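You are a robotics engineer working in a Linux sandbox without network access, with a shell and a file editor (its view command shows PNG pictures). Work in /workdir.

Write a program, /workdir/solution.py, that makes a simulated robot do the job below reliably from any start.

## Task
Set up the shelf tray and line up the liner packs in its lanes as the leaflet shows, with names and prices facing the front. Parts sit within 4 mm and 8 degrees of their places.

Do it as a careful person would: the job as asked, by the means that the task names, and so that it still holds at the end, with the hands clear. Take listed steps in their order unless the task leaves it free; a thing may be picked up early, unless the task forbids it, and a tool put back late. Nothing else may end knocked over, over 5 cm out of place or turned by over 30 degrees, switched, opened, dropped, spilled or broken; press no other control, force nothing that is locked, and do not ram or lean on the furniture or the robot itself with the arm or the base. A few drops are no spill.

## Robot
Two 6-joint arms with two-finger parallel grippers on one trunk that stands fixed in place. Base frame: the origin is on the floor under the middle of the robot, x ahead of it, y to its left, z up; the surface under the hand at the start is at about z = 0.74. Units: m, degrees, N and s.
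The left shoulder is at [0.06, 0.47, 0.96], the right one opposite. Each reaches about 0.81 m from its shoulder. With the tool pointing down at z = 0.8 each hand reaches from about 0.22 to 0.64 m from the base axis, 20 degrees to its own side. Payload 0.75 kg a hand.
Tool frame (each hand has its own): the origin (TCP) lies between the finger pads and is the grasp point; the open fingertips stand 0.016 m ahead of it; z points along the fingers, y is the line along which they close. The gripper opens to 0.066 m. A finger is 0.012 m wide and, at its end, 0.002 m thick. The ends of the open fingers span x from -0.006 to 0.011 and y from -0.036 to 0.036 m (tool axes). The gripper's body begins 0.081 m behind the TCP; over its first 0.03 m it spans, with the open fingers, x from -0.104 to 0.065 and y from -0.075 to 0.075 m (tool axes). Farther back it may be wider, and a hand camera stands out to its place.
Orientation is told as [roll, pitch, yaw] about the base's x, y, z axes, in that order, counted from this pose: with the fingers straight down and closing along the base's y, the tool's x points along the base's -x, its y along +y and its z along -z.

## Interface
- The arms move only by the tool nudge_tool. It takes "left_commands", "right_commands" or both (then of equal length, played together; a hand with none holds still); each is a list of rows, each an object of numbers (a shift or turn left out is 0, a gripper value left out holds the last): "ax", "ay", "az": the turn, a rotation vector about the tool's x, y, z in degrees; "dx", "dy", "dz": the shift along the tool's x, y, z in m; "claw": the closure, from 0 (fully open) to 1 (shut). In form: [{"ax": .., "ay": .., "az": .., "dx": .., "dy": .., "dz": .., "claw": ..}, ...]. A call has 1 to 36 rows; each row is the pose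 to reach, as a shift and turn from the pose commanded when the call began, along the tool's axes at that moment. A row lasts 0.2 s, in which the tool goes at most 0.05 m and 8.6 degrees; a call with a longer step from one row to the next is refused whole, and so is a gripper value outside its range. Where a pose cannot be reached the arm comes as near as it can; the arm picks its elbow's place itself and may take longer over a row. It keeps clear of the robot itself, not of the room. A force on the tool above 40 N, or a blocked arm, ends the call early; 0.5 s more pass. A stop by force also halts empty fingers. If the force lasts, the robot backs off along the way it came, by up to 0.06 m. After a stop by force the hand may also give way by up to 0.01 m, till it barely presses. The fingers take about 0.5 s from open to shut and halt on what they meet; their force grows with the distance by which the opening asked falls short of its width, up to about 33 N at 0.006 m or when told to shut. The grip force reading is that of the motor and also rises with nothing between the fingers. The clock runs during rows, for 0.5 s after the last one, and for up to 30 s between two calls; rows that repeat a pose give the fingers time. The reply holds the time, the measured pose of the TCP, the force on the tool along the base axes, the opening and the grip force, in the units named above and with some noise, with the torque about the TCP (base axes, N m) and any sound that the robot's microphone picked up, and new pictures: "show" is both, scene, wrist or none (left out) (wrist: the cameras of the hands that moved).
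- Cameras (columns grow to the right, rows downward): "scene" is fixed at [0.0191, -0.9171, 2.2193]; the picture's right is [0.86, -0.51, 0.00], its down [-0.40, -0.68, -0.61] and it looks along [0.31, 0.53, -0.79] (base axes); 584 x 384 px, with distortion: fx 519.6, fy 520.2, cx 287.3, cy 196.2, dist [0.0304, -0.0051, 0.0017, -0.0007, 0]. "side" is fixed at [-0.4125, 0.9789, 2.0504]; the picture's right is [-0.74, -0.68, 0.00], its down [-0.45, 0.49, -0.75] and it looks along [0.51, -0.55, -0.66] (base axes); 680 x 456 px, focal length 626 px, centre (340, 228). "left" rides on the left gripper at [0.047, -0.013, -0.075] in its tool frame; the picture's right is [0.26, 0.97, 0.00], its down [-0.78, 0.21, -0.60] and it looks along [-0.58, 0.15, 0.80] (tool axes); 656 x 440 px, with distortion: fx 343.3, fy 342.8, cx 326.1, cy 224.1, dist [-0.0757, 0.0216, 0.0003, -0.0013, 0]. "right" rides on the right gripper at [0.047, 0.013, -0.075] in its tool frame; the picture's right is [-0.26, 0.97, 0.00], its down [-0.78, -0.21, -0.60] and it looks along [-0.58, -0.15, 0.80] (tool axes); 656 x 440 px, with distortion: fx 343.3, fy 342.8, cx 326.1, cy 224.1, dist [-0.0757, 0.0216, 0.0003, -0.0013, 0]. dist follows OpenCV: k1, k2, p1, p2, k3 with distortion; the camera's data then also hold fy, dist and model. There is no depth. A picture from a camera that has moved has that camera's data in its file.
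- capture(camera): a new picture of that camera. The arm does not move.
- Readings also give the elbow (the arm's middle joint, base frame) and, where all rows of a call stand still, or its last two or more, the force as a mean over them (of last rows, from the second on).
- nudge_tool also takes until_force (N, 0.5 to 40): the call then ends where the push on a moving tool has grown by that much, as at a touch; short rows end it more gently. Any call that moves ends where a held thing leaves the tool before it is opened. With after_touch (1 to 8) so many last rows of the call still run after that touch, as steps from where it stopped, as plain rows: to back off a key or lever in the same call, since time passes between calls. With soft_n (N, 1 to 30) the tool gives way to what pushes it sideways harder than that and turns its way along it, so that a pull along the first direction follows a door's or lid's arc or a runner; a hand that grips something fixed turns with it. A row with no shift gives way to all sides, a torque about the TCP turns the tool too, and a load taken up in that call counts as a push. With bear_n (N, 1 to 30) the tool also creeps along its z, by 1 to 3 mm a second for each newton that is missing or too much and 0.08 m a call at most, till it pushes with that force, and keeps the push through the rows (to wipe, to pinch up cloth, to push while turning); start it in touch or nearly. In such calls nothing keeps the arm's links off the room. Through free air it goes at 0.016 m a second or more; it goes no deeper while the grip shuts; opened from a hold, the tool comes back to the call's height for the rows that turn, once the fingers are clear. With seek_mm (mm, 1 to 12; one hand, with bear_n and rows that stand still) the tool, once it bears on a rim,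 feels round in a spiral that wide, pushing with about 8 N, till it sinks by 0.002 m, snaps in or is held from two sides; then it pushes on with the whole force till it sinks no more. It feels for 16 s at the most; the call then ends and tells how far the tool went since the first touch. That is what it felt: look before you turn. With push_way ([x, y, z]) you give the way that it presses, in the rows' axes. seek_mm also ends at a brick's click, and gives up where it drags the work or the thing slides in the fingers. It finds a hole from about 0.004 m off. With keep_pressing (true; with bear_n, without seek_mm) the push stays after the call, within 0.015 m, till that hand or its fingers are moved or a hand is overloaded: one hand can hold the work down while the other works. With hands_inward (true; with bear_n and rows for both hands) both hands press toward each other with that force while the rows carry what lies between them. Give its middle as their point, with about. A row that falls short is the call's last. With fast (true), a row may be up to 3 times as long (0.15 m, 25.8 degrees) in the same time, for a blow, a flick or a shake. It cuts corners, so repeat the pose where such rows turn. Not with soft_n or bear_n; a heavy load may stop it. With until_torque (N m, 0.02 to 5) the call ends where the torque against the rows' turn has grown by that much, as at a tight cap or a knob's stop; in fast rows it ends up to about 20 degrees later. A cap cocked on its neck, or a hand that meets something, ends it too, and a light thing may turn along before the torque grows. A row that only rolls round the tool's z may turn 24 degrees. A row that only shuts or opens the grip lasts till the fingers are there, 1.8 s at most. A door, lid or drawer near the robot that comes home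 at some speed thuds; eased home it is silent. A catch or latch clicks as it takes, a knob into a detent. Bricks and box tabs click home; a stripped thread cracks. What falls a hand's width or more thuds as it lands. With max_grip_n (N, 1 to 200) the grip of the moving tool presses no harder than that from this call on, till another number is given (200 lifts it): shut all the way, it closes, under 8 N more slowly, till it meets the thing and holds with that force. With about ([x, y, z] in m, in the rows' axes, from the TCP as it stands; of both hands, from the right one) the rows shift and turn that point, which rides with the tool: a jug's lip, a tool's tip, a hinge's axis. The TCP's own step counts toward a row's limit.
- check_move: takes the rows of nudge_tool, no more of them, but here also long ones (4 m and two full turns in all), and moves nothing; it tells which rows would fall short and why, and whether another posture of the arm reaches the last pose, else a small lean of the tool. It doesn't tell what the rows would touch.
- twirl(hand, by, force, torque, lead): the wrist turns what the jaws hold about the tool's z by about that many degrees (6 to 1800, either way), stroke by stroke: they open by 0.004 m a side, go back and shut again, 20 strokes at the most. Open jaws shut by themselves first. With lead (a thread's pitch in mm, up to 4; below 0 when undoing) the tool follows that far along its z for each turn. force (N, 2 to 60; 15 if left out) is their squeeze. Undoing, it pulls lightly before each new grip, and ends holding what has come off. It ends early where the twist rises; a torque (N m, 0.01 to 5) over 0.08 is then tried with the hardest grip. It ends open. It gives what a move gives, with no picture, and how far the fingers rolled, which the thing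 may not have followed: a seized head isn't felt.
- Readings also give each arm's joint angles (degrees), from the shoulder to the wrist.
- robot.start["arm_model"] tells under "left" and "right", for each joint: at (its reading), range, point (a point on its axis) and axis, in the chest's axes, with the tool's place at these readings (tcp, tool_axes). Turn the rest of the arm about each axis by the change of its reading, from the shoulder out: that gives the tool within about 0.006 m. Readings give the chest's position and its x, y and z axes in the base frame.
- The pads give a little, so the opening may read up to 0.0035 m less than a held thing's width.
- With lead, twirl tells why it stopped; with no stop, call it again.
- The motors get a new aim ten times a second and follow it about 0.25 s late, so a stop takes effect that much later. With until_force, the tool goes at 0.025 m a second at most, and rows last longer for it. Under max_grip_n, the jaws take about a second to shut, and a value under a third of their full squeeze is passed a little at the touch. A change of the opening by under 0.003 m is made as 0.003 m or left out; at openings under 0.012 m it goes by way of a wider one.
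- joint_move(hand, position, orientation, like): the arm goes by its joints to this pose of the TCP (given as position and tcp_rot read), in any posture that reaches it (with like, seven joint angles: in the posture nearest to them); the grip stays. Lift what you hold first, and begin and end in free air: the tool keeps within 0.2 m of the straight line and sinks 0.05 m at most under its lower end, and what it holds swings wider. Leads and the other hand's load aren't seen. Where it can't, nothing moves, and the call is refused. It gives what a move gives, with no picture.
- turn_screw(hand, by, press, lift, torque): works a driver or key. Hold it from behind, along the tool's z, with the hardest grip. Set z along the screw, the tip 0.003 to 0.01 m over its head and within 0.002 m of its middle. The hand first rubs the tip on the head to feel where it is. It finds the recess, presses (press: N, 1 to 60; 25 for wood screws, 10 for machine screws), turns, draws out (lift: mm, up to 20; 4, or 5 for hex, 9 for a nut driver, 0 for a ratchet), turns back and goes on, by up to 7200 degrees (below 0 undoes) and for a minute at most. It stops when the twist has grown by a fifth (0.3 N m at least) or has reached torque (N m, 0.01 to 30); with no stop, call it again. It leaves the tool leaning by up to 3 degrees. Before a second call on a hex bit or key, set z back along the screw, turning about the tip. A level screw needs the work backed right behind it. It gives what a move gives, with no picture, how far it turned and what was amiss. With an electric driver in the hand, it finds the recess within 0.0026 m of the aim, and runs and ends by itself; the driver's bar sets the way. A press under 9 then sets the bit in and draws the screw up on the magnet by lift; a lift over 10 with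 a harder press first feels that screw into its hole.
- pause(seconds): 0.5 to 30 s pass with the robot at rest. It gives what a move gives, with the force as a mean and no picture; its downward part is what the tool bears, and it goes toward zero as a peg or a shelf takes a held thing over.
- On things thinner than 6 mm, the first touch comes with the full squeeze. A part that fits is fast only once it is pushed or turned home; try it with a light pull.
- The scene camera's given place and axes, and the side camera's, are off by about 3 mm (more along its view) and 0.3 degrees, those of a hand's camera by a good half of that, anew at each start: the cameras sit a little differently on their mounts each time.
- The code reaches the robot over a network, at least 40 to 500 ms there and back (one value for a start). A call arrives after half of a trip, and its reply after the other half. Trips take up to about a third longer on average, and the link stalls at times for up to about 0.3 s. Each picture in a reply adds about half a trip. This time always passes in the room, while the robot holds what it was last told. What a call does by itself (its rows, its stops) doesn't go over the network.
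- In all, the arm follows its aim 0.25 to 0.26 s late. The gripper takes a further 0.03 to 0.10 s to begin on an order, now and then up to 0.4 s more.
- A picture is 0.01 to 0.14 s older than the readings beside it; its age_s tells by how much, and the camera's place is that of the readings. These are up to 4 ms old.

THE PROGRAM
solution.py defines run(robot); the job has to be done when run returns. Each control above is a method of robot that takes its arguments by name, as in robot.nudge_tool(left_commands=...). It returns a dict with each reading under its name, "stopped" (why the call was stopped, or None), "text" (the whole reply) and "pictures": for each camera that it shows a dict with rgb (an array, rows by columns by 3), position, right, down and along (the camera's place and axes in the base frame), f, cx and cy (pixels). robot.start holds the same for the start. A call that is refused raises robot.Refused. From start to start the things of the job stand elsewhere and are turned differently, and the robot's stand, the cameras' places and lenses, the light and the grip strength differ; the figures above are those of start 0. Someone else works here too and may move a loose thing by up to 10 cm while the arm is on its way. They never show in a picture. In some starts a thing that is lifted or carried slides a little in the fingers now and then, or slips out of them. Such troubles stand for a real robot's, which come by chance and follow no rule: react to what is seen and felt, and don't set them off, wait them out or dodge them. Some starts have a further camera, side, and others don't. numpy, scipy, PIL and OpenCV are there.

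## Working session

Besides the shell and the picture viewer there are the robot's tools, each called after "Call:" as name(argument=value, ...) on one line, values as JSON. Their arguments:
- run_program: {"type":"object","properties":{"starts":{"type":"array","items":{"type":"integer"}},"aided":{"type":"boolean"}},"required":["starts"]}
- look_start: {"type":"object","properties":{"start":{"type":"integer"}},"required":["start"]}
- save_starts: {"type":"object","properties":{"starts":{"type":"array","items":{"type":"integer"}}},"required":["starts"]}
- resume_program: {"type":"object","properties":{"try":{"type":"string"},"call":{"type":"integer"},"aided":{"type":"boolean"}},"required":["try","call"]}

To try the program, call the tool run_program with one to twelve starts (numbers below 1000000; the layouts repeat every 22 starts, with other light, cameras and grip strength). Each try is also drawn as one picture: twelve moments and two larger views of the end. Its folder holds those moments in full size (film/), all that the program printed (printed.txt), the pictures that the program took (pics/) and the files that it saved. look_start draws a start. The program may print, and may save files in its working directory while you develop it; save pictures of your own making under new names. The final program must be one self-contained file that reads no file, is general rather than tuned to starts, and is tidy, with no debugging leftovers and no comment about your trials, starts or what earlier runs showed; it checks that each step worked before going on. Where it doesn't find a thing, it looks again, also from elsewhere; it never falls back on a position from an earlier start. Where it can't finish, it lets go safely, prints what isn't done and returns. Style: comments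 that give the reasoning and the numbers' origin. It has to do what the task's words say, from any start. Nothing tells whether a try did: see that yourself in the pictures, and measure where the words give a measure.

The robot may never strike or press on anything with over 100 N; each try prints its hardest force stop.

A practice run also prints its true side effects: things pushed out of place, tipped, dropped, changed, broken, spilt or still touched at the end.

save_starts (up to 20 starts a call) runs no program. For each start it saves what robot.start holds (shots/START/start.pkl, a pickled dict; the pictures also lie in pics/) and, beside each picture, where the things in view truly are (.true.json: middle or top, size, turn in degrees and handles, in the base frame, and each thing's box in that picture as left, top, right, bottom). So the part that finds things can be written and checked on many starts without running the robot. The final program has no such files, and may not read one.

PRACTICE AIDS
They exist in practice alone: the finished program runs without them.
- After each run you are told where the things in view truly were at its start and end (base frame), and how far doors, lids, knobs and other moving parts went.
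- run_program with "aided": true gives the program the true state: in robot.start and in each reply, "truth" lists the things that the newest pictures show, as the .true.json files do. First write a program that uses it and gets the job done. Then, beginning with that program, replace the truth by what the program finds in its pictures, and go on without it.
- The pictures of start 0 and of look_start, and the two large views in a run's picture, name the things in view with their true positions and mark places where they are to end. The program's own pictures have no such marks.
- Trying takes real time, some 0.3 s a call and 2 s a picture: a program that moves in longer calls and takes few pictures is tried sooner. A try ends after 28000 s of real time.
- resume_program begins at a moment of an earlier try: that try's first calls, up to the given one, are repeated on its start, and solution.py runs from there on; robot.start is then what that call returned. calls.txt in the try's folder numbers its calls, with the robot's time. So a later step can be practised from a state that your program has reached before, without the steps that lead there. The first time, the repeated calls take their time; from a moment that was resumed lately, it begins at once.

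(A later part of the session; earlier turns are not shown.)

```bash
cd /workdir && wc -l src/*.py && cat src/g_job.py | head -520
```

```text
    69 src/a_geo.py
   125 src/b_shape.py
   171 src/c_models.py
   283 src/d_fit.py
   172 src/e_find.py
   275 src/f_arm.py
   832 src/g_job.py
  1927 total


# ---------------------------------------------------------------- grips and places

PULL = 122 * MM         # brings the back slot within reach and leaves the tray's middle 45 mm inside the mat's edge
# The space over the mat and round it in which loose parts may stand, seen or not.
CROWD = Shape([(box((-270, 175), (-530, 530), (0, 66)), "film")], 1.0)
IN_STAND = spread((3, 2, 0.2), (2, 0.1, 1))
# A plate in the tray stands on its floor, in the slot or 6 mm beside it, or else has an end up on a rail.
ON_FLOOR, ON_RAIL = spread((2, 3, 0.5), (4, 0.2, 0.7)), spread((2, 2, 5), (4, 4, 0.7))
# How far the fingers reach down a part: 20 mm as a rule, so that it stays in them if it slides a little. They are
# wedges, 2 mm thick plus 0.44 of the depth, and have 8 mm between packs, 14 behind the fence and 12 behind a ticket.
DEPTHS = {"back plate": 24 * MM, "fence": 14 * MM, "plain ticket": 14 * MM, "rose ticket": 14 * MM}
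SHALLOW = 9 * MM
# How far below its place a part is aimed; the soft arm presses with about 1 N for each mm.
PRESS = {"back plate": 7 * MM, "divider": 7 * MM, "plain pack": 1.5 * MM, "rose pack": 1.5 * MM}
# How far the fingers open to let go: 4 mm at the crowded front, and 3 more for a pack, which springs back by that.
RELEASE = {"back plate": 11 * MM, "divider": 11 * MM, "plain pack": 6 * MM, "rose pack": 6 * MM}
STOP, ASIDE = 5, 8          # the costs of setting a part down on its way and of moving a neighbour, as for awkward grips
SPREAD = 34 * MM        # the fingers' opening for pushing a pack: on its flat front, and clear of the dividers
SNUG = 1.2 * MM         # not worth a push
CREEP = 0.7 * MM        # how far the packs stay behind when the tray is pushed back under them
FIRM, GENTLE = 200, 15      # N: the full squeeze for plates; less for the soft packs


def grip(point, tilt, lean=0, flip=0):
    """The tool with its fingertips at a point, closing along y; tilt turns it about y, lean about x."""
    return pose(turn(Y, tilt) @ turn(X, lean) @ turn(Z, flip) @ DOWN, point) @ shift(*-TIP)


def grips(part, shallow=False):
    """Ways to take a part by its faces, with their costs.

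    The hand tilts along the part, and holds a plate off centre, where the reach needs it. For a pack that is out
    of reach otherwise, the hand also leans across it. A fallen pack is taken near its middle, from any side and
    across either of the two sizes that the hand spans, so that tilting the hand rolls it over.
    """
    if part.rest():
        found = [shift(z=part.height / 2) @ pose(R) @ grip((0, 0, 0), tilt, 0, flip) @ shift(z=-8 * MM)
                 for R, tilt, flip in itertools.product(RESTS[:2], range(0, 360, 5), (0, 180))]
        return np.array(found), np.zeros(len(found))
    depth = SHALLOW if shallow else DEPTHS.get(part.kind, 20 * MM)
    offsets = (-0.4, -0.3, -0.15, 0, 0.15, 0.3, 0.4) if part.length > 0.1 else (0,)
    leans = (0, -15, 15, -25, 25) if part.is_pack and not shallow else (0,)
    found = []
    for offset, tilt, lean, flip in itertools.product(offsets, range(-60, 61, 6), leans, (0, 180)):
        height = part.height - depth - part.thickness / 2 * np.sin(abs(lean) * DEG)
        found.append((grip((offset * part.length, 0, height), tilt, lean, flip), 8 * offset ** 2 + abs(lean) / 4))
    return [np.array(column) for column in zip(*found)]


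def pushers(pack):
    """Ways to set both fingertips against a pack's front, halfway up; tilted, so that the wedges stay off it."""
    return np.array([flat(0, -pack.thickness / 2 - 4.5 * MM, pack.height / 2, 90) @ grip((0, 0, 0), -tilt, 0, flip)
                     for flip, least in ((0, 24), (180, 12)) for tilt in range(least, 41, 4)])


class Place(Frame):
    """Where a part belongs in the tray, and the part that is meant for it."""

    def __init__(self, tray, kind, x, y, yaw=-90):
        super().__init__(flat(x * MM, y * MM, FLOOR * MM, yaw), tray)
        self.kind, self.part = kind, None
        # A pack is set down ahead of its place, where the fingers have room, but 4 mm short of the fence's rail.
        self.entry = shift(y=-min(12, x - PACK_X[-1] + 6) * MM * kind.endswith("pack"))
        # The fence goes in leaning forward, as its slot allows, which keeps the rear finger off the packs.
        if kind == "fence":
            self.entry = pose(turn(X, 6), 3 * MM * Z)

    def poses(self, entry=np.eye(4)):
        """Unprinted plates go in either way round."""
        printed = self.kind.endswith(("pack", "ticket"))
        return [self.world() @ entry @ flat(0, 0, 0, yaw) for yaw in ((0,) if printed else (0, 180))]

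    def offset(self, part):
        """Shift and turn from the place to a part, at the height of its middle."""
        up = shift(z=part.height / 2)
        return min((difference(T @ up, part.world() @ up) for T in self.poses()), key=lambda x: abs(x[5]))

    def filled(self, shift_mm=3.4, turn_deg=7):
        """Inside the 4 mm and 8 degrees asked for by what a picture may err; a plate has to be down at both ends."""
        if self.part is None:
            return False
        x = self.offset(self.part)
        return (np.linalg.norm(x[:2]) < shift_mm * MM and np.linalg.norm(x[3:]) < turn_deg * DEG
                and x[2] + abs(x[4]) * self.part.length / 2 < 5 * MM)

    def nearly_filled(self):
        """Whether a pack stands so near that it is lined up rather than lifted anew."""
        return self.kind.endswith("pack") and self.filled(25, 15)


def leaflet_steps(tray):
    """The places in the leaflet's order. Lanes fill from the back; the plain one is on the robot's left."""
    places = [Place(tray, "back plate", BACK_X, 0)]
    places += [Place(tray, "divider", (BACK_X + FENCE_X) / 2, y, 0) for y in (LANE, 0, -LANE)]
    lanes = (("plain", LANE / 2), ("rose", -LANE / 2))
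    places += [Place(tray, name + " pack", x, y) for name, y in lanes for x in PACK_X]
    places += [Place(tray, "fence", FENCE_X, 0)]
    return places + [Place(tray, name + " ticket", TICKET_X, y) for name, y in lanes]


# Camera orientations to choose from: every direction from 42 degrees up, and every roll about it.
AIM = unit(np.array([0, -0.17, 1]))     # the clearest part of the picture, just above the fingertips
SIGHTS = np.array([turn(Z, azimuth) @ turn(Y, 90 + elevation) @ turn(Z, roll) @ turn(X, -9.6)
                   for azimuth in range(0, 360, 20) for elevation in (84, 70, 56, 42) for roll in range(0, 360, 30)])


# ---------------------------------------------------------------- the job

class Job:
    def __init__(self, robot):
        self.robot = robot
        self.arms = [Arm(robot, "left"), Arm(robot, "right")]
        self.arms[0].other, self.arms[1].other = self.arms[::-1]
        self.tray = Frame(np.eye(4), None, tray_shape())
        self.mat = Frame(np.eye(4), self.tray, mat_shape())
        self.crowd = Frame(np.eye(4), self.mat, CROWD)
        self.parts, self.places = [], leaflet_steps(self.tray)
        self.home = None            # where the tray stood
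        self.lost_at = None         # where a part was last known before it went missing
        self.searched = False       # whether it has been looked for since

    def things(self, but=None):
        """Everything that stands on the table."""
        held = [arm.held for arm in self.arms]
        return [self.tray, self.mat] + [p for p in self.parts if p is not but and p not in held]

    def scene(self, arm):
        """Everything that an arm's camera may have in view."""
        return [self.tray, self.mat] + self.parts + arm.other.limbs()[:7]

    # ------------------------------------------------------------ going about

    def path(self, arm, goal):
        """A clear way in joint space: straight if possible, else bowed up and back by shoulder and elbow."""
        things, other = self.things() + [self.crowd], arm.other.limbs()

        def room(q):
            limbs = arm.limbs(q)
            return min(clearance(limbs, things, 12 * MM), clearance(limbs, other, 42 * MM) - 30 * MM)

        needed = min(room(arm.q), room(goal)) - 2 * MM
        for bow in ((0, 0), (-3, 0), (-6, 0), (-10, 0), (-15, 10), (-30, 25), (-45, 35), (-65, 45)):
            u = np.linspace(0, 1, int(max(np.abs(goal - arm.q).max() / 5, -bow[0] / 2)) + 3)[1:, None]
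            u = (1 - np.cos(np.pi * u)) / 4 + u / 2         # eases in and out
            path = arm.q + (goal - arm.q) * u + np.sin(np.pi * u) * np.r_[0, bow, 0, 0, 0]
            path[:-1] = np.clip(path[:-1], LOW - 4, HIGH + 4)
            if all(room(q) >= needed for q in path[:-1]):
                return path
        return None

    def travel(self, arm, goal):
        """Takes an arm over the parts to these joint angles. Ends early if what it holds slips out."""
        arm.rise()
        for _ in range(4):
            if not arm.command_known:
                arm.jump(arm.q - play(arm.side, arm.q)[0])
            path = self.path(arm, goal)
            if path is None and not self.parked(arm.other):
                self.park(arm.other)
                path = self.path(arm, goal)
            if path is None:
                break
            if arm.follow(path) or self.dropped(arm):
                return
        raise Stuck(f"the {arm.name} arm finds no way")

    def rest(self, arm):
        return solve(arm.side, pose(DOWN, (0.3, 0.5 * arm.side, 1.03)))

    def parked(self, arm):
        return np.abs(arm.q - self.rest(arm)).max() < 6

    def park(self, arm):
        if not self.parked(arm):
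            self.travel(arm, self.rest(arm))

    def dropped(self, arm):
        """Notes it if the held part has left the fingers."""
        lost = arm.held is not None and (not arm.grips(arm.held.span(inv(arm.held.T))) or "left the tool" in (arm.stop or ""))
        if lost:
            self.forget(arm.held)
        return lost

    def forget(self, part):
        self.lost_at, self.searched = np.r_[part.world()[:2, 3], MAT_TOP + 35 * MM], False
        self.parts.remove(part)
        for place in self.places:
            if place.part is part:
                place.part = None
        for arm in self.arms:
            if arm.held is part:
                arm.held = None

    # ------------------------------------------------------------ looking

    def viewpoint(self, arm, points, distance, dislike, avoid=(), keep_off=()):
        """Joint angles from which the camera sees most of the points; dislike rates the directions of sight."""
        rotations, farther = np.tile(SIGHTS, (3, 1, 1)), np.repeat((0, 0.3, 0.7), len(SIGHTS))
        sights = rotations @ AIM
        eyes = points.mean(0) - sights * distance * (1 + farther[:, None])
        tools = np.tile(np.eye(4), (len(eyes), 1, 1))
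        tools[:, :3, :3], tools[:, :3, 3] = rotations, eyes
        tools = tools @ inv(arm.mount)
        cost = arm.strain(tools) + dislike(sights) + 1.4 * farther + np.abs(solve(arm.side, tools) - arm.q).max(1) / 300
        for eye in avoid:
            cost += 2 * np.exp(-((eyes - eye) ** 2).sum(1) / 0.07 ** 2)
        rotations, eyes, tools, cost = (a[cost < np.inf] for a in (rotations, eyes, tools, cost))
        other = arm.other.limbs()[:7] + list(keep_off)
        seen = arm.lens.shows(arm.lens.pixels((points - eyes[:, None]) @ rotations))
        for k, point in enumerate(points):
            seen[:, k] &= cast(self.parts + other, point, eyes - point)[0] > 1
        for k in np.argsort(cost + 4 * (1 - seen.mean(1))):
            q = arm.joints(tools[k])
            limbs = arm.limbs(q)
            if (clearance(limbs, other + arm.other.limbs()[7:], 0.06) >= 0.06
                    and clearance(limbs, self.things() + [self.crowd], 0.03) >= 0.03):
                return q
        raise Stuck(f"the {arm.name} camera finds no viewpoint")

    def look(self, arm, *aim, **limits):
        if arm.claw:
            arm.open(OPEN)
        self.travel(arm, self.viewpoint(arm, *aim, **limits))
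        return arm.view()

    def tray_points(self):
        """Places on the tray's rim and rails, whose outlines tell where it is."""
        return apply(self.tray.T, np.r_[box((-140, -70, 0, 70, 140), (-102, 102), (FLOOR,)),
                                        box((-140, -100, 120), (-50, 0, 50), (RAIL_TOP,))])

    def locate_tray(self):
        """A first estimate from whichever camera shows the tray. From here on it defines where things are."""
        for arm in self.arms:
            arm.jump(self.rest(arm))
        for camera in ("scene", "side"):
            if camera in self.robot.start["pictures"]:
                if find_tray(View(self.robot.capture(camera=camera)["pictures"][camera]), self.tray, self.things()):
                    return
        for y, arm in itertools.product((0.1, -0.05), self.arms):
            arm.jump(solve(arm.side, pose(DOWN, (0.32, y * arm.side, 1.05))))
            found = find_tray(arm.view(), self.tray, self.things())
            arm.jump(self.rest(arm))
            if found:
                return
        raise Stuck("the tray isn't to be seen")

    def calibrate(self, arm):
        """The readings are off by up to 12 mm and 6 degrees; pictures of the tray from varied postures mend that."""
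        self.park(arm.other)
        used, eyes = 0, []
        for batch in range(3):
            shots = []
            for k in range(6 if batch else 8):
                # Round the arm's side of the tray, steeply and flatly in turn.
                way = turn(Z, -arm.side * (0, 75, 30, 110)[k % 4]) @ turn(Y, (45, 80, 62)[k % 3]) @ X
                self.travel(arm, self.viewpoint(arm, self.tray_points(), 0.25, lambda s: 8 * (1 - s @ way), avoid=eyes))
                shots.append((arm.picture(), arm.q))
                eyes.append(apply(arm.tool.T, arm.mount[:3, 3]))
            if used or arm.fit_mount([picture for picture, _ in shots]):
                used += sum(arm.learn(*shot, self.tray, self.scene(arm)) for shot in shots)
            if used >= 6:
                return
        raise Stuck(f"the {arm.name} camera doesn't make out the tray")

    def see_tray(self, view, arm):
        """Measures the tray. The farther off it is sought, the better the fit has to be, as its rails repeat."""
        return any(Fit(view, [self.tray], self.scene(arm), self.tray, spread((mm, mm, 0.4), (0.1, 0.1, degrees)), least).good
                   for mm, degrees, least in ((1, 0.3, 0.62), (5, 1.5, 0.68), (40, 5, 0.76)))

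    def base_under(self, T):
        return self.tray if np.abs(apply(inv(self.tray.T), T[:3, 3])[:2] / (0.146, 0.102)).max() < 1 else self.mat

    def measure(self, view, arm, part):
        """Moves a part to where a picture shows it. Returns whether it is there."""
        scene, in_tray = self.scene(arm), self.base_under(part.world()) is self.tray
        if part.is_pack and part is arm.held:       # its print tells where its top is, but hardly how it is tilted
            return not part.rest() and fit_print(view, part, scene, spread((2, 0.05, 2), 0.02)) > 0
        if part is arm.other.held:
            return self.measure_held(view, scene, part)
        part.level(support(scene, part.middle())[0])
        if part.is_pack and part.rest():
            return match_pack(view, part, scene, 10 * MM, 0.3, anew=False)
        if part.is_pack:
            return fit_print(view, part, scene, ON_MAT) > 0
        return any(Fit(view, [part], scene, part, prior).good for prior in ((ON_FLOOR, ON_RAIL) if in_tray else (IN_STAND,)))

    def measure_held(self, view, scene, plate):
        """A held plate can slide along the fingers and swing about the line between them."""
        for k in range(4):
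            x, y, z = apply(inv(pose(plate.T[:3, :3], TIP - 4 * MM * Z)), plate.T[:3, 3])
            lever = np.eye(6)
            lever[:3, 3:] = [[0, z, -y], [-z, 0, x], [y, -x, 0]]
            fits = (Fit(view, [plate], scene, plate, lever @ spread((slide, 1.2, slide), (1.2, swing, 0.5)) @ lever.T)
                    for slide, swing in ((2, 2), (6, 10)))
            fit = next((fit for fit in fits if fit.good), None)
            if fit is None or np.linalg.norm(fit.moved[:3]) < 2 * MM:       # else the prior may have held it back
                break
        return k > 0 or fit is not None

    def views_of(self, arm, part, keep_off=()):
        """Pictures of a part from up to three viewpoints that suit it; with the tray, if it is in or over that."""
        heights = (1,) if part.is_pack else (0.3, 1)
        marks = box((-0.5, -0.4, -0.2, 0, 0.2, 0.4, 0.5), (-0.4, 0.4), heights) * (part.length, part.thickness, part.height) / MM
        points, distance, eyes = apply(part.world(), marks), 0.18 + part.length / 3, []
        if self.base_under(part.world()) is self.tray:
            points, distance = np.r_[points, self.tray_points()], max(distance + 0.03, 0.26)

        def dislike(sights):
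            # Packs from above; plates obliquely, so that both face and line show; tickets from their printed side.
            across = sights @ part.world()[:3, 1]
            across = across if part.kind.endswith("ticket") else np.abs(across)
            if part.is_pack:
                return (25 if part.rest() else 4) * (1 + sights[:, 2])
            return 16 * (across - 0.45) ** 2 + 4 * (sights[:, 2] + 0.75) ** 2

        for _ in range(3):
            view = self.look(arm, points, distance, dislike, avoid=eyes, keep_off=keep_off)
            eyes.append(view.eye())
            yield view

    def check(self, arm, part, views=(), place=None):
        """Measures a part in these views or in new ones. A part that is in none of them is forgotten.

        A part in the tray is measured against the tray in the same picture, so that the arm's errors drop out.
        As one picture can err, it counts as off a given place only if all views say so.
        """
        expected, found = part.T, None
        for view in itertools.chain(views, self.views_of(arm, part)):
            sure = part.parent is not self.tray or self.see_tray(view, arm)
            if (sure or found is None) and self.measure(view, arm, part):
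                found = part.T
                if sure and (place is None or place.filled()):
                    break
            part.T = expected
        if found is None:
            self.forget(part)
            return False
        part.T = found
        return True

    def missing(self):
        return [kind for kind in KINDS if sum(p.kind == kind for p in self.parts) < sum(p.kind == kind for p in self.places)]

    def survey(self):
        """Looks over the mat and the table round it until all parts are known; first where one went missing."""
        beside = [(x, y * side) for x, y in ((10, 250), (60, 320), (-70, 300), (60, 200)) for side in (1, -1)]
        around = [(x, y) for x in (-200, -50, 100) for y in (-440, -300, -150, 0, 150, 300, 440)]
        spots = [apply(self.mat.world(), np.array([x, y, 35]) * MM) for x, y in beside + around]
        if self.lost_at is not None:
            spots = [self.lost_at] * 2 + sorted(spots, key=lambda s: np.linalg.norm(s - self.lost_at))
        # Things on the table match a pack's face by up to 0.4 and a pack's bare end by as little, so the first
        # round for packs takes only what is sure.
        for packs, least in ((True, 0.45), (True, 0.33), (False, None)):
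            eyes = []
            for k in range(len(spots)):
                wanted = [kind for kind in self.missing() if kind.endswith("pack") == packs]
                if not wanted:
                    break
                alike = [p.middle() for p in self.parts if p.is_pack == packs]
                if k == len(beside) and alike and self.lost_at is None:     # the rest will be near their like
                    spots[k:] = sorted(spots[k:], key=lambda s: np.linalg.norm(s - np.mean(alike, 0)))
                spot = spots[k]
                arm = self.arms[bool(spot[1] < 0)]
                # Packs show best from above; plates obliquely, from the outside and from the robot's side in turn.
                way = -Z if packs else turn(Z, -arm.side * (55, 80, 15)[k // 2 % 3]) @ turn(Y, 56) @ X
                view = self.look(arm, spot + box((-110, 0, 110), (-70, 0, 70), (0,)), 0.25 if packs else 0.3,
                                 lambda sights: 25 * (1 - sights @ way), avoid=eyes)
                eyes.append(view.eye())
                found = self.new_packs(arm, view, spot, wanted, least) if packs else find_plates(view, self.scene(arm), wanted)
                for part in found:
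                    part.put(part.T, self.tray if self.base_under(part.T) is self.tray else None)
                    self.parts.append(part)
        self.searched = True

    def new_packs(self, arm, view, spot, wanted, least):
        """The packs in a view that aren't known yet. One that went missing may have fallen over."""
        found = [pack for pack in find_packs(view, self.things()[:2])
                 if all(np.linalg.norm((p.middle() - pack.middle())[:2]) > 0.04 for p in self.parts if p.is_pack)]
        if self.lost_at is None:
            return found
        hints = (Part(kind, shift(*spot)) for kind in wanted)
        hints = found or [pack for pack in hints if match_pack(view, pack, self.things(), 0.12, 0.27)][:1]
        packs = []
        for pack in hints:      # only a look from right above tells which face is up
            view = self.look(arm, pack.middle() + box((-45, 45), (-45, 45), (25,)), 0.17, lambda s: 25 * (1 + s[:, 2]))
            scene = self.things() + packs
            if match_pack(view, pack, scene, 0.02, least) or pack in found and fit_print(view, pack, scene, ON_MAT, 0.9):
                packs.append(pack)
        return packs

    # ------------------------------------------------------------ planning

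    def blockers(self, hand, part, T, room=-2 * MM):
        """What is in the way of a hand round a part at T. The fingertips need this room, or may brush a neighbour."""
        found = [thing for thing in self.things(but=part) if clearance(hand[:2], [thing], 2 * MM) <= room
                 or clearance(hand[2:4], [thing], 4 * MM) < 4 * MM or clearance(hand[4:], [thing], 6 * MM) < 6 * MM]
        return found + [part] * int(clearance(hand[4:], [Frame(T, None, part.shape)], 6 * MM) < 6 * MM)

    def hand_at(self, arm, part, T, G):
        """The hand round a part at T, with the least opening that will do; one that leans opens wide."""
        return arm.hand(T @ G, OPEN if abs((T @ G)[2, 1]) > 0.2 else part.span(G) + 3 * MM)

    def effort(self, arm, tools):
        """The cost of working at these tool poses, with the lift from there. An upright hand is best."""
        tilt = np.arccos(np.clip(-tools[..., 2, 2], -1, 1)) / DEG
        grazing = np.maximum(-tools[..., 2, 0], 0)      # with its side of the hand down, the camera sees little
        cost = arm.strain(tools) + arm.strain(shift(z=LIFT) @ tools) + (tilt / 50) ** 2 + 1.5 * grazing
        return np.where(tilt < 66, cost, np.inf)

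    def easiest(self, G, start, goal):
        """The arms and grips that reach a thing at both poses, the easiest first."""
        cost = np.array([self.effort(arm, start @ G) + self.effort(arm, goal @ G) for arm in self.arms])
        return [(self.arms[i], G[k]) for i, k in zip(*np.unravel_index(np.argsort(cost, None), cost.shape)) if cost[i, k] < np.inf]

    def free(self, part, poses, room, keep_off=()):
        """Those of the poses in which a part would have that much room round it."""
        others = [p for p in self.parts if p is not part] + list(keep_off)
        return [T for T in poses if clearance([Frame(T, None, part.shape)], others) > room]

    def spots(self, pack, rests=(0,), keep_off=()):
        """Free places for a pack on the left of the mat, where no stands are."""
        grid = itertools.product(range(-120, 61, 45), range(165, 391, 45), range(0, 360, 90), rests)
        poses = [pack.resting(self.mat.world() @ flat(x * MM, y * MM, 0, yaw), rest) for x, y, yaw, rest in grid]
        return self.free(pack, poses, 14 * MM, keep_off)

    def route(self, part, place, movable):
        """Plans a part's way to its place, with the stops where it may be set down to be taken anew."""
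        if part.rest():     # a fallen pack is first stood up on the mat, if need be by way of an end
            return self.plan(part, self.spots(part), self.spots(part, {4, 5, part.rest()}), movable)
        if part.is_pack:
            lanes = [self.tray.T @ flat(-70 * MM, y * MM, FLOOR * MM, -90) for y in (LANE / 2, -LANE / 2)]
            stops = self.free(part, lanes, 5 * MM) + self.spots(part)
        else:
            slots = [T for p in self.places if p is not place and KINDS[p.kind][0] == KINDS[part.kind][0] for T in p.poses()]
            stops = self.free(part, slots, 1 * MM)
        return self.plan(part, place.poses(place.entry), stops, movable)

    def plan(self, part, goals, stops, movable):
        """The first leg of the cheapest way to a goal, over at most two stops: (cost, arm, grip, destination).

        Movable packs may be in the hand's way at the start, at the cost of setting them aside.
        """
        G, cost = grips(part)
        poses = [part.world()] + goals + stops
        effort = np.array([[self.effort(arm, T @ G) + cost / 2 for arm in self.arms] for T in poses])
        checked = set()
        while True:
            # The cost of going on from each pose with no further leg, with one and with two.
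            onward = [np.r_[np.inf, np.zeros(len(goals)), np.full(len(stops), np.inf)]]
            for _ in range(2):
                by_grip = (effort + onward[-1][:, None, None]).min(0)
                onward.append(np.minimum(onward[-1], np.r_[np.inf, (effort[1:] + by_grip).min((1, 2)) + STOP]))
            legs, a = [], 0
            while not 0 < a <= len(goals):
                total = effort[a] + effort + onward.pop()[:, None, None]
                b, i, k = np.unravel_index(total.argmin(), total.shape)
                if total[b, i, k] == np.inf:
                    return np.inf, None, None, None
                legs.append((total[b, i, k], a, b, i, k))
                a = b
            # Room for the hand takes long to check, so that is only done along the best way, till one holds.
            new = {(p, k) for _, a, b, _, k in legs for p in (a, b)} - checked
            if not new:
                total, _, b, i, k = legs[0]
                return total, self.arms[i], G[k], poses[b]
            checked |= new
            for p, k in new:
                found = self.blockers(self.hand_at(self.arms[0], part, poses[p], G[k]), part, poses[p])
                effort[p, :, k] += sum(ASIDE if p == 0 and thing in movable else np.inf for thing in found)

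    def next_leg(self, place):
        """The next move toward filling a place: (part, arm, grip, destination). A pack in the way goes first."""
        loose = [p for p in self.parts if p not in [other.part for other in self.places]]
        choice = [place.part] if place.part else [p for p in loose if p.kind == place.kind]
        if not choice:
            self.searched = False
            raise Stuck(f"no {place.kind} is to be seen")
        movable = [p for p in loose if p.is_pack]
        while True:
            part, (cost, arm, G, goal) = min(((p, self.route(p, place, movable)) for p in choice), key=lambda o: o[1][0])
            if cost == np.inf:
                for doubted in loose:       # it, or a pack that seems in the way, may have been seen wrongly
                    if doubted.is_pack or doubted in choice:
                        self.forget(doubted)
                raise Stuck(f"the {place.kind} is out of reach")
            hand = self.hand_at(arm, part, part.world(), G)
            found = self.blockers(hand, part, part.world())
            if not found:
                place.part = part
                return part, arm, G, goal
            for pack in found:
                cost, arm, G, goal = self.plan(pack, self.spots(pack, {pack.rest()}, hand), [], [])
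                if cost < np.inf:
                    return pack, arm, G, goal
            movable = [p for p in movable if p not in found]

    # ------------------------------------------------------------ moving the tray

    def drag_tray(self, goal, handles, squeeze):
        """Slides the tray to a pose with the hand at one of these tool poses (tray frame), watched by the other."""
        start = self.tray.T
        arm, handle = next(((arm, G) for arm, G in self.easiest(handles, start, goal)
                            if clearance(arm.hand(start @ G, 0.03)[2:], self.things(), 4 * MM) >= 4 * MM), (None, None))
        if arm is None:
            raise Stuck("the tray is out of reach")
        G = handle
        self.park(arm.other)
        arm.open(24 * MM if squeeze else OPEN)
        self.travel(arm, arm.joints(shift(z=LIFT) @ start @ G))
        swept = arm.limbs(arm.joints(start @ G)) + arm.limbs(arm.joints(goal @ G))
        self.check_tray(arm.other, swept)
        beside = self.tray.T @ shift(0 if squeeze else -8 * MM) @ G
        arm.settle(shift(z=0.02) @ beside, TIP[None], 1 * MM)
        if arm.settle(beside, TIP[None], 1.5 * MM, pace=8 * MM):
            if squeeze:
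                arm.shut(FIRM)
            # The pushing hand can't take back an overshoot, so it covers ever less of what is left, with a look between.
            for short in (0, 0) if squeeze else (0.06, 0.025, 0.01, 0.004, 0.0015) + (0.0005,) * 8:
```

```bash
cd /workdir && cat src/g_job.py | tail -n +521
```

```text
                if np.linalg.norm(difference(self.tray.T, goal)[:2]) > short + (4 * MM if squeeze else 0.5 * MM):
                    if not self.drag(arm, goal @ shift(-short), G):
                        break
                    self.check_tray(arm.other, swept, again=True)
                    G = inv(self.tray.T) @ arm.tool.T
                    G[2, 3] = handle[2, 3]
            # Take the strain out of the arm before letting go.
            arm.drag = np.zeros(6)
            arm.send([arm.q - play(arm.side, arm.q)[0]] * 2)
        if squeeze:
            arm.open(24 * MM)
        else:
            arm.line(shift(-5 * MM) @ arm.tool.T)
        arm.line(shift(z=LIFT) @ arm.tool.T)
        self.check_tray(arm.other, swept, again=True)

    def drag(self, arm, goal, G):
        """Leads the tray with the tool at G in it. Its friction holds the soft joints back, which is made up for."""
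        start, way = self.tray.T, difference(self.tray.T, goal)
        legs = int(np.linalg.norm(way[:3]) / 0.025) + 1
        for share in np.arange(1, legs + 1) / legs:
            aim = start @ step(way * share) @ G
            if not arm.line(aim, pace=8 * MM, learn=False):
                break
            aim[2, 3] += np.clip(arm.tool.T[2, 3] - aim[2, 3], -3 * MM, 3 * MM)      # else the fingers bear on the mat
            arm.drag += np.clip(0.7 * (arm.q - arm.joints(aim)), -1.5, 1.5)
        T = arm.tool.T @ inv(G)
        self.tray.T = flat(*T[:2, 3], MAT_TOP, yaw_of(T))
        return not arm.stop

    def check_tray(self, arm, keep_off=(), again=False):
        """Measures the tray from up to three viewpoints; again, first from where the camera is."""
        eyes = []
        for k in range(-again, 3):
            view = arm.view() if k < 0 else self.look(arm, self.tray_points(), 0.27, lambda s: 3 * (1 + s[:, 2]),
                                                      avoid=eyes, keep_off=keep_off)
            if self.see_tray(view, arm):
                return
            eyes.append(view.eye())
        raise Stuck("the tray isn't to be seen")

    def pull_tray(self):
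        """No hand reaches the back slot where the tray stands, so it is drawn nearer by the middle divider's rails."""
        goal = self.home @ shift(-PULL)
        handles = np.array([grip((-0.1, 0, 9 * MM), tilt, 0, flip) for tilt in (-16, -22, -28) for flip in (0, 180)])
        for _ in range(3):
            if np.abs(difference(goal, self.tray.T) / (0.008, 0.012, 1, 1, 1, 5 * DEG)).max() < 1:
                return
            self.drag_tray(goal, handles, squeeze=True)
        raise Stuck("the tray doesn't come nearer")

    def push_tray(self):
        """Both open fingertips against the front rails push the tray back to where it stood, without turning it."""
        handles = np.array([grip((-0.149, 0, 8 * MM), tilt, 0, flip) for tilt in (-4, -8, -12, -16) for flip in (0, 180)])
        for near in (4, 4, 4, 10, 25):      # mm; the parts' places go with the tray, so near is good enough
            if difference(self.home, self.tray.T)[0] > -near * MM:
                return
            self.drag_tray(self.home, handles, squeeze=False)
        raise Stuck("the tray doesn't go back")

    # ------------------------------------------------------------ moving a part

    def grasp(self, arm, part, G):
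        """Closes the fingers on a part. Returns whether it is between them; if not, the hand is up again."""
        self.park(arm.other)
        if arm.claw:
            arm.open(OPEN)
        # Someone may have moved it meanwhile. From over the grip, the camera sees a pack well but a plate edge on.
        upright_pack = part.is_pack and not part.rest()
        if upright_pack:
            self.travel(arm, arm.joints(shift(z=LIFT) @ part.world() @ G))
        if not (upright_pack and self.measure(arm.view(), arm, part) or self.check(arm, part)):
            return False
        T, span = part.world() @ G, part.span(G)
        self.travel(arm, arm.joints(shift(z=LIFT) @ T))
        gaps = np.linspace(OPEN, span + 3 * MM, 4) if part.is_pack else (24 * MM, 14 * MM, 8 * MM)
        gap = next((gap for gap in gaps if not self.blockers(arm.hand(T, gap), part, part.world(), 1.5 * MM)), gaps[-1])
        arm.open(gap)
        top = apply(part.world(), part.shape.corners)[:, 2].max()
        there = arm.settle(shift(z=top + 10 * MM - apply(T, TIP)[2]) @ T, TIP[None], np.clip((gap - span) / 4, 1 * MM, 2 * MM))
        if there and upright_pack and T[2, 0] > -0.35:       # unless the camera's view is grazing
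            there = self.measure(arm.view(), arm, part) and np.linalg.norm(difference(T, part.world() @ G)[:3]) < 5 * MM
        there = there and arm.settle(T, TIP[None], 1.5 * MM, pace=8 * MM)
        held = inv(arm.tool.T) @ part.world()
        if there:
            arm.shut(GENTLE if part.is_pack else FIRM)
        if not (there and arm.grips(span)):
            arm.open(gap)
            arm.rise()
            if part.rest() or there and part.is_pack:       # it is gone, or lies otherwise than it seemed
                self.forget(part)
            return False
        # The fingers turn the part's faces square to them and centre it, but tip a pack by only a fifth of their lean.
        face = np.abs(G[:3, 1]).argmax()
        normal = unit(G[face, :3] * (0.8, 1, 0.8))
        held = shift(*TIP) @ pose(turn(np.cross(held[:3, face], normal), 1 / DEG)) @ shift(*-TIP) @ held
        held[1, 3] += (TIP - apply(held, part.height / 2 * Z)) @ normal / normal[1]
        arm.origin = part.world()
        part.T, part.parent, part.shape, arm.held = held, arm.tool, SHAPES[part.kind, False], part
        return True

    def put(self, arm, part, goal):
        """Sets the held part down at a pose in the tray or on the mat, and lets go."""
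        base, watcher = self.base_under(goal), arm.other
        goal = Frame(inv(base.world()) @ goal, base)

        def tool(height, aside=0):
            return shift(z=height) @ goal.world() @ shift(y=aside) @ inv(part.T)

        def watched(views):
            """The other hand's camera measures the tray, and a held plate against it."""
            return any(self.see_tray(view, watcher) and self.measure(view, watcher, part) for view in views)

        low, aside = arm.limbs(arm.joints(tool(0)))[:7], 0
        for attempt in range(6):
            if not (attempt and arm.command_known):     # after a stop by force, the approach begins anew
                self.travel(arm, arm.joints(tool(LIFT)))
            if arm.held is None or self.dropped(arm):
                return
            if part.is_pack:
                view = arm.view()
                if base is self.tray and not self.see_tray(view, arm) and attempt:
                    self.check_tray(watcher, low)
                self.measure(view, arm, part)
                arm.settle(tool(0.07), part.ends(), 1.5 * MM)
            elif attempt % 3 == 0:
                arm.line(tool(0.035))
                watched(self.views_of(watcher, part, low))
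            if arm.command_known:
                arm.settle(tool(0.017, aside), part.ends(), 0.7 * MM, pace=8 * MM)
            if arm.command_known:
                arm.line(tool(-PRESS.get(part.kind, 4 * MM), aside), pace=4 * MM, learn=False)
            if self.dropped(arm):
                return
            if not part.is_pack:
                watched([watcher.view()])
            # On a rail a plate would stand 12 mm high, and beside one 6 mm to the side.
            miss = arm.miss(tool(0), part.ends())
            across = miss @ goal.world()[:3, 1] * (not part.is_pack)
            # A pack that stops a little high time and again has slid down in the fingers.
            high = 16 * MM if part.is_pack and attempt > 1 else 7 * MM
            if np.abs(miss[:, 2]).max() < high and np.abs(across).max() < 3 * MM:
                return self.release(arm, part, goal.world())
            # It came down on that side of its slot to which it then slid.
            aside = np.clip(aside - np.clip(across.mean() / 3, -0.7 * MM, 0.7 * MM), -1.4 * MM, 1.4 * MM)
            arm.line(tool(LIFT if part.is_pack else 0.022))
        raise Stuck(f"the {part.kind} doesn't go down")

    def release(self, arm, part, T):
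        """Lets go of a part that should now stand at T, and looks where it does."""
        arm.open(arm.gap + RELEASE.get(part.kind, 4 * MM))
        arm.held = None
        part.put(T, self.tray if self.base_under(T) is self.tray else None)
        arm.line(shift(z=0.024) @ arm.tool.T, pace=5 * MM, learn=False)
        arm.line(shift(z=LIFT - 0.024) @ arm.tool.T)
        arm.rise()
        if part.is_pack:
            self.check(arm, part)
        else:
            self.check(arm.other, part, [arm.other.view()], next((p for p in self.places if p.part is part), None))

    def push(self, place, arm, G):
        """Pushes a pack back into its place with both fingertips, which also square it."""
        part, back = place.part, shift(*-7 * MM * place.world()[:3, 1])
        touch = part.world() @ G
        self.park(arm.other)
        # A push can't be taken back. The first one stops well short and tells exactly where the fingers meet the pack.
        for short in (3 * MM, 0, 0):
            if place.offset(part)[1] > -short - SNUG:
                continue
            aim = place.world() @ shift(place.offset(part)[0], CREEP - short)
            arm.open(SPREAD)
            self.travel(arm, arm.joints(shift(z=LIFT) @ back @ touch))
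            arm.line(shift(z=0.04) @ back @ touch)
            if arm.settle(back @ touch, TIP[None], 1.5 * MM, pace=8 * MM):
                arm.line(touch, pace=4 * MM)
                arm.line(aim @ inv(part.world()) @ touch, pace=3 * MM)
                touch = arm.tool.T
                part.put(aim, self.tray)
                arm.line(back @ touch)
            arm.line(shift(z=LIFT) @ arm.tool.T)
            if not self.check(arm, part):
                return

    def slide(self, part, goal):
        """Shifts a pack in the tray by some millimetres, held by its top only: a deeper finger has no room."""
        way, goal = inv(part.world()) @ goal, Frame(inv(self.tray.T) @ goal, self.tray)
        for arm, G in self.easiest(grips(part, shallow=True)[0], part.world(), goal.world())[:1]:
            if self.grasp(arm, part, G):
                # The way to go was measured against the tray; where it starts, the hand's own camera tells best.
                aim = goal.world().copy()
                if np.linalg.norm(difference(aim, arm.origin @ way)[:2]) < 5 * MM:
                    aim[:2, 3] = (arm.origin @ way)[:2, 3]
                arm.settle(shift(z=1 * MM) @ aim @ inv(part.T), part.ends(), 0.7 * MM, pace=4 * MM)
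                self.release(arm, part, part.world())

    def line_up(self, place):
        """Brings a pack the last millimetres: sideways in the fingers where they have room, then back by pushing."""
        for enough in (1.8, 2.2, 2.6, 3):       # mm aside; less is asked each time, as every touch is also a risk
            if place.filled(enough + 0.4) or not place.nearly_filled():
                return
            part, T = place.part, place.part.world()
            pusher = next(((arm, G) for arm, G in self.easiest(pushers(part), T, place.world())
                           if not self.blockers(arm.hand(T @ shift(y=-7 * MM) @ G, SPREAD), part, T, 1.5 * MM)), None)
            aside, behind = place.offset(part)[:2]
            if pusher and abs(aside) < enough * MM and behind < -SNUG:
                self.push(place, *pusher)
            else:
                self.slide(part, place.world() @ place.entry if pusher else place.world())

    def carry(self, part, arm, G, goal):
        """Picks a part up and sets it down at a pose."""
        goal = inv(self.tray.T) @ goal
        if self.grasp(arm, part, G):
            arm.line(shift(z=0.02) @ arm.tool.T, pace=6 * MM, learn=False)      # slowly out of the stand
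            if not self.dropped(arm):
                arm.line(shift(z=LIFT - 0.02) @ arm.tool.T)
            if not self.dropped(arm):
                self.put(arm, part, self.tray.T @ goal)
        else:
            for arm in self.arms:       # the next grip had better be another one
                arm.whim += 0.7

    def free_hands(self):
        """After a step that failed: sets down what is held, if need be right below, and lifts the hands."""
        for arm in self.arms:
            if arm.held and not self.dropped(arm):
                try:
                    self.put(arm, arm.held, arm.origin)
                except (Stuck, self.robot.Refused):
                    if arm.held:
                        arm.line(shift(z=MAT_TOP - arm.held.world()[2, 3]) @ arm.tool.T, pace=5 * MM, learn=False)
                        arm.open(min(arm.gap + 10 * MM, OPEN))
                        self.forget(arm.held)
            arm.rise()

    def insist(self, action, *arguments):
        """Does a step; if it gets stuck, frees the hands and tries it twice more, in other poses."""
        for whim in (0, 1.5, 4):
            for arm in self.arms:
                arm.whim = whim
            try:
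                return action(*arguments)
            except (Stuck, self.robot.Refused) as error:
                trouble = error
                self.free_hands()
        raise trouble

    def fill(self, place):
        """Brings a part to its place and sees that it sits there."""
        for _ in range(10):
            if place.filled():
                return
            if not self.searched:
                self.survey()
            if not place.nearly_filled():
                self.carry(*self.next_leg(place))
            if place.nearly_filled():
                self.line_up(place)
                if place.filled(6):     # a near miss doesn't hold up the rest; the next look over comes back to it
                    return
        if not place.filled():
            raise Stuck(f"the {place.kind} doesn't come to sit in its place")

    def complete(self, places):
        """Fills places in their order, then looks them over, since a hand may have brushed what was in before."""
        for _ in range(3):
            for place in places:
                self.insist(self.fill, place)
            self.insist(self.inspect, places)
            if all(place.filled() for place in places):
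                return

    def inspect(self, places):
        """Measures the parts anew, but for the back plate and the dividers, which the packs hide and hem in."""
        arm = self.arms[bool(self.tray.T[1, 3] < 0)]
        self.park(arm.other)
        self.check_tray(arm)
        for place in places:
            if place.part and place.kind not in ("back plate", "divider"):
                self.check(arm, place.part, place=place)

    def prepare(self):
        self.locate_tray()
        self.home = self.tray.T
        self.mat.put(self.tray.T @ shift(2 * MM))
        for arm in self.arms:
            self.insist(self.calibrate, arm)
        self.insist(self.survey)

    def assemble(self):
        self.prepare()
        self.insist(self.pull_tray)
        self.complete(self.places[:-3])
        self.insist(self.push_tray)     # by its front rails, while these are still empty
        self.complete(self.places)


def run(robot):
    job = Job(robot)
    try:
        job.assemble()
    except (Stuck, robot.Refused) as trouble:
        print(f"Not finished: {trouble}.")
    try:
        job.free_hands()
        for arm in job.arms:
            job.park(arm)
    except (Stuck, robot.Refused) as trouble:
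        print(f"The hands aren't back at rest: {trouble}.")
    open_places = [place.kind for place in job.places if not place.filled()]
    print(f"Not in place: {', '.join(open_places)}." if open_places else "All parts are in their places.")
```

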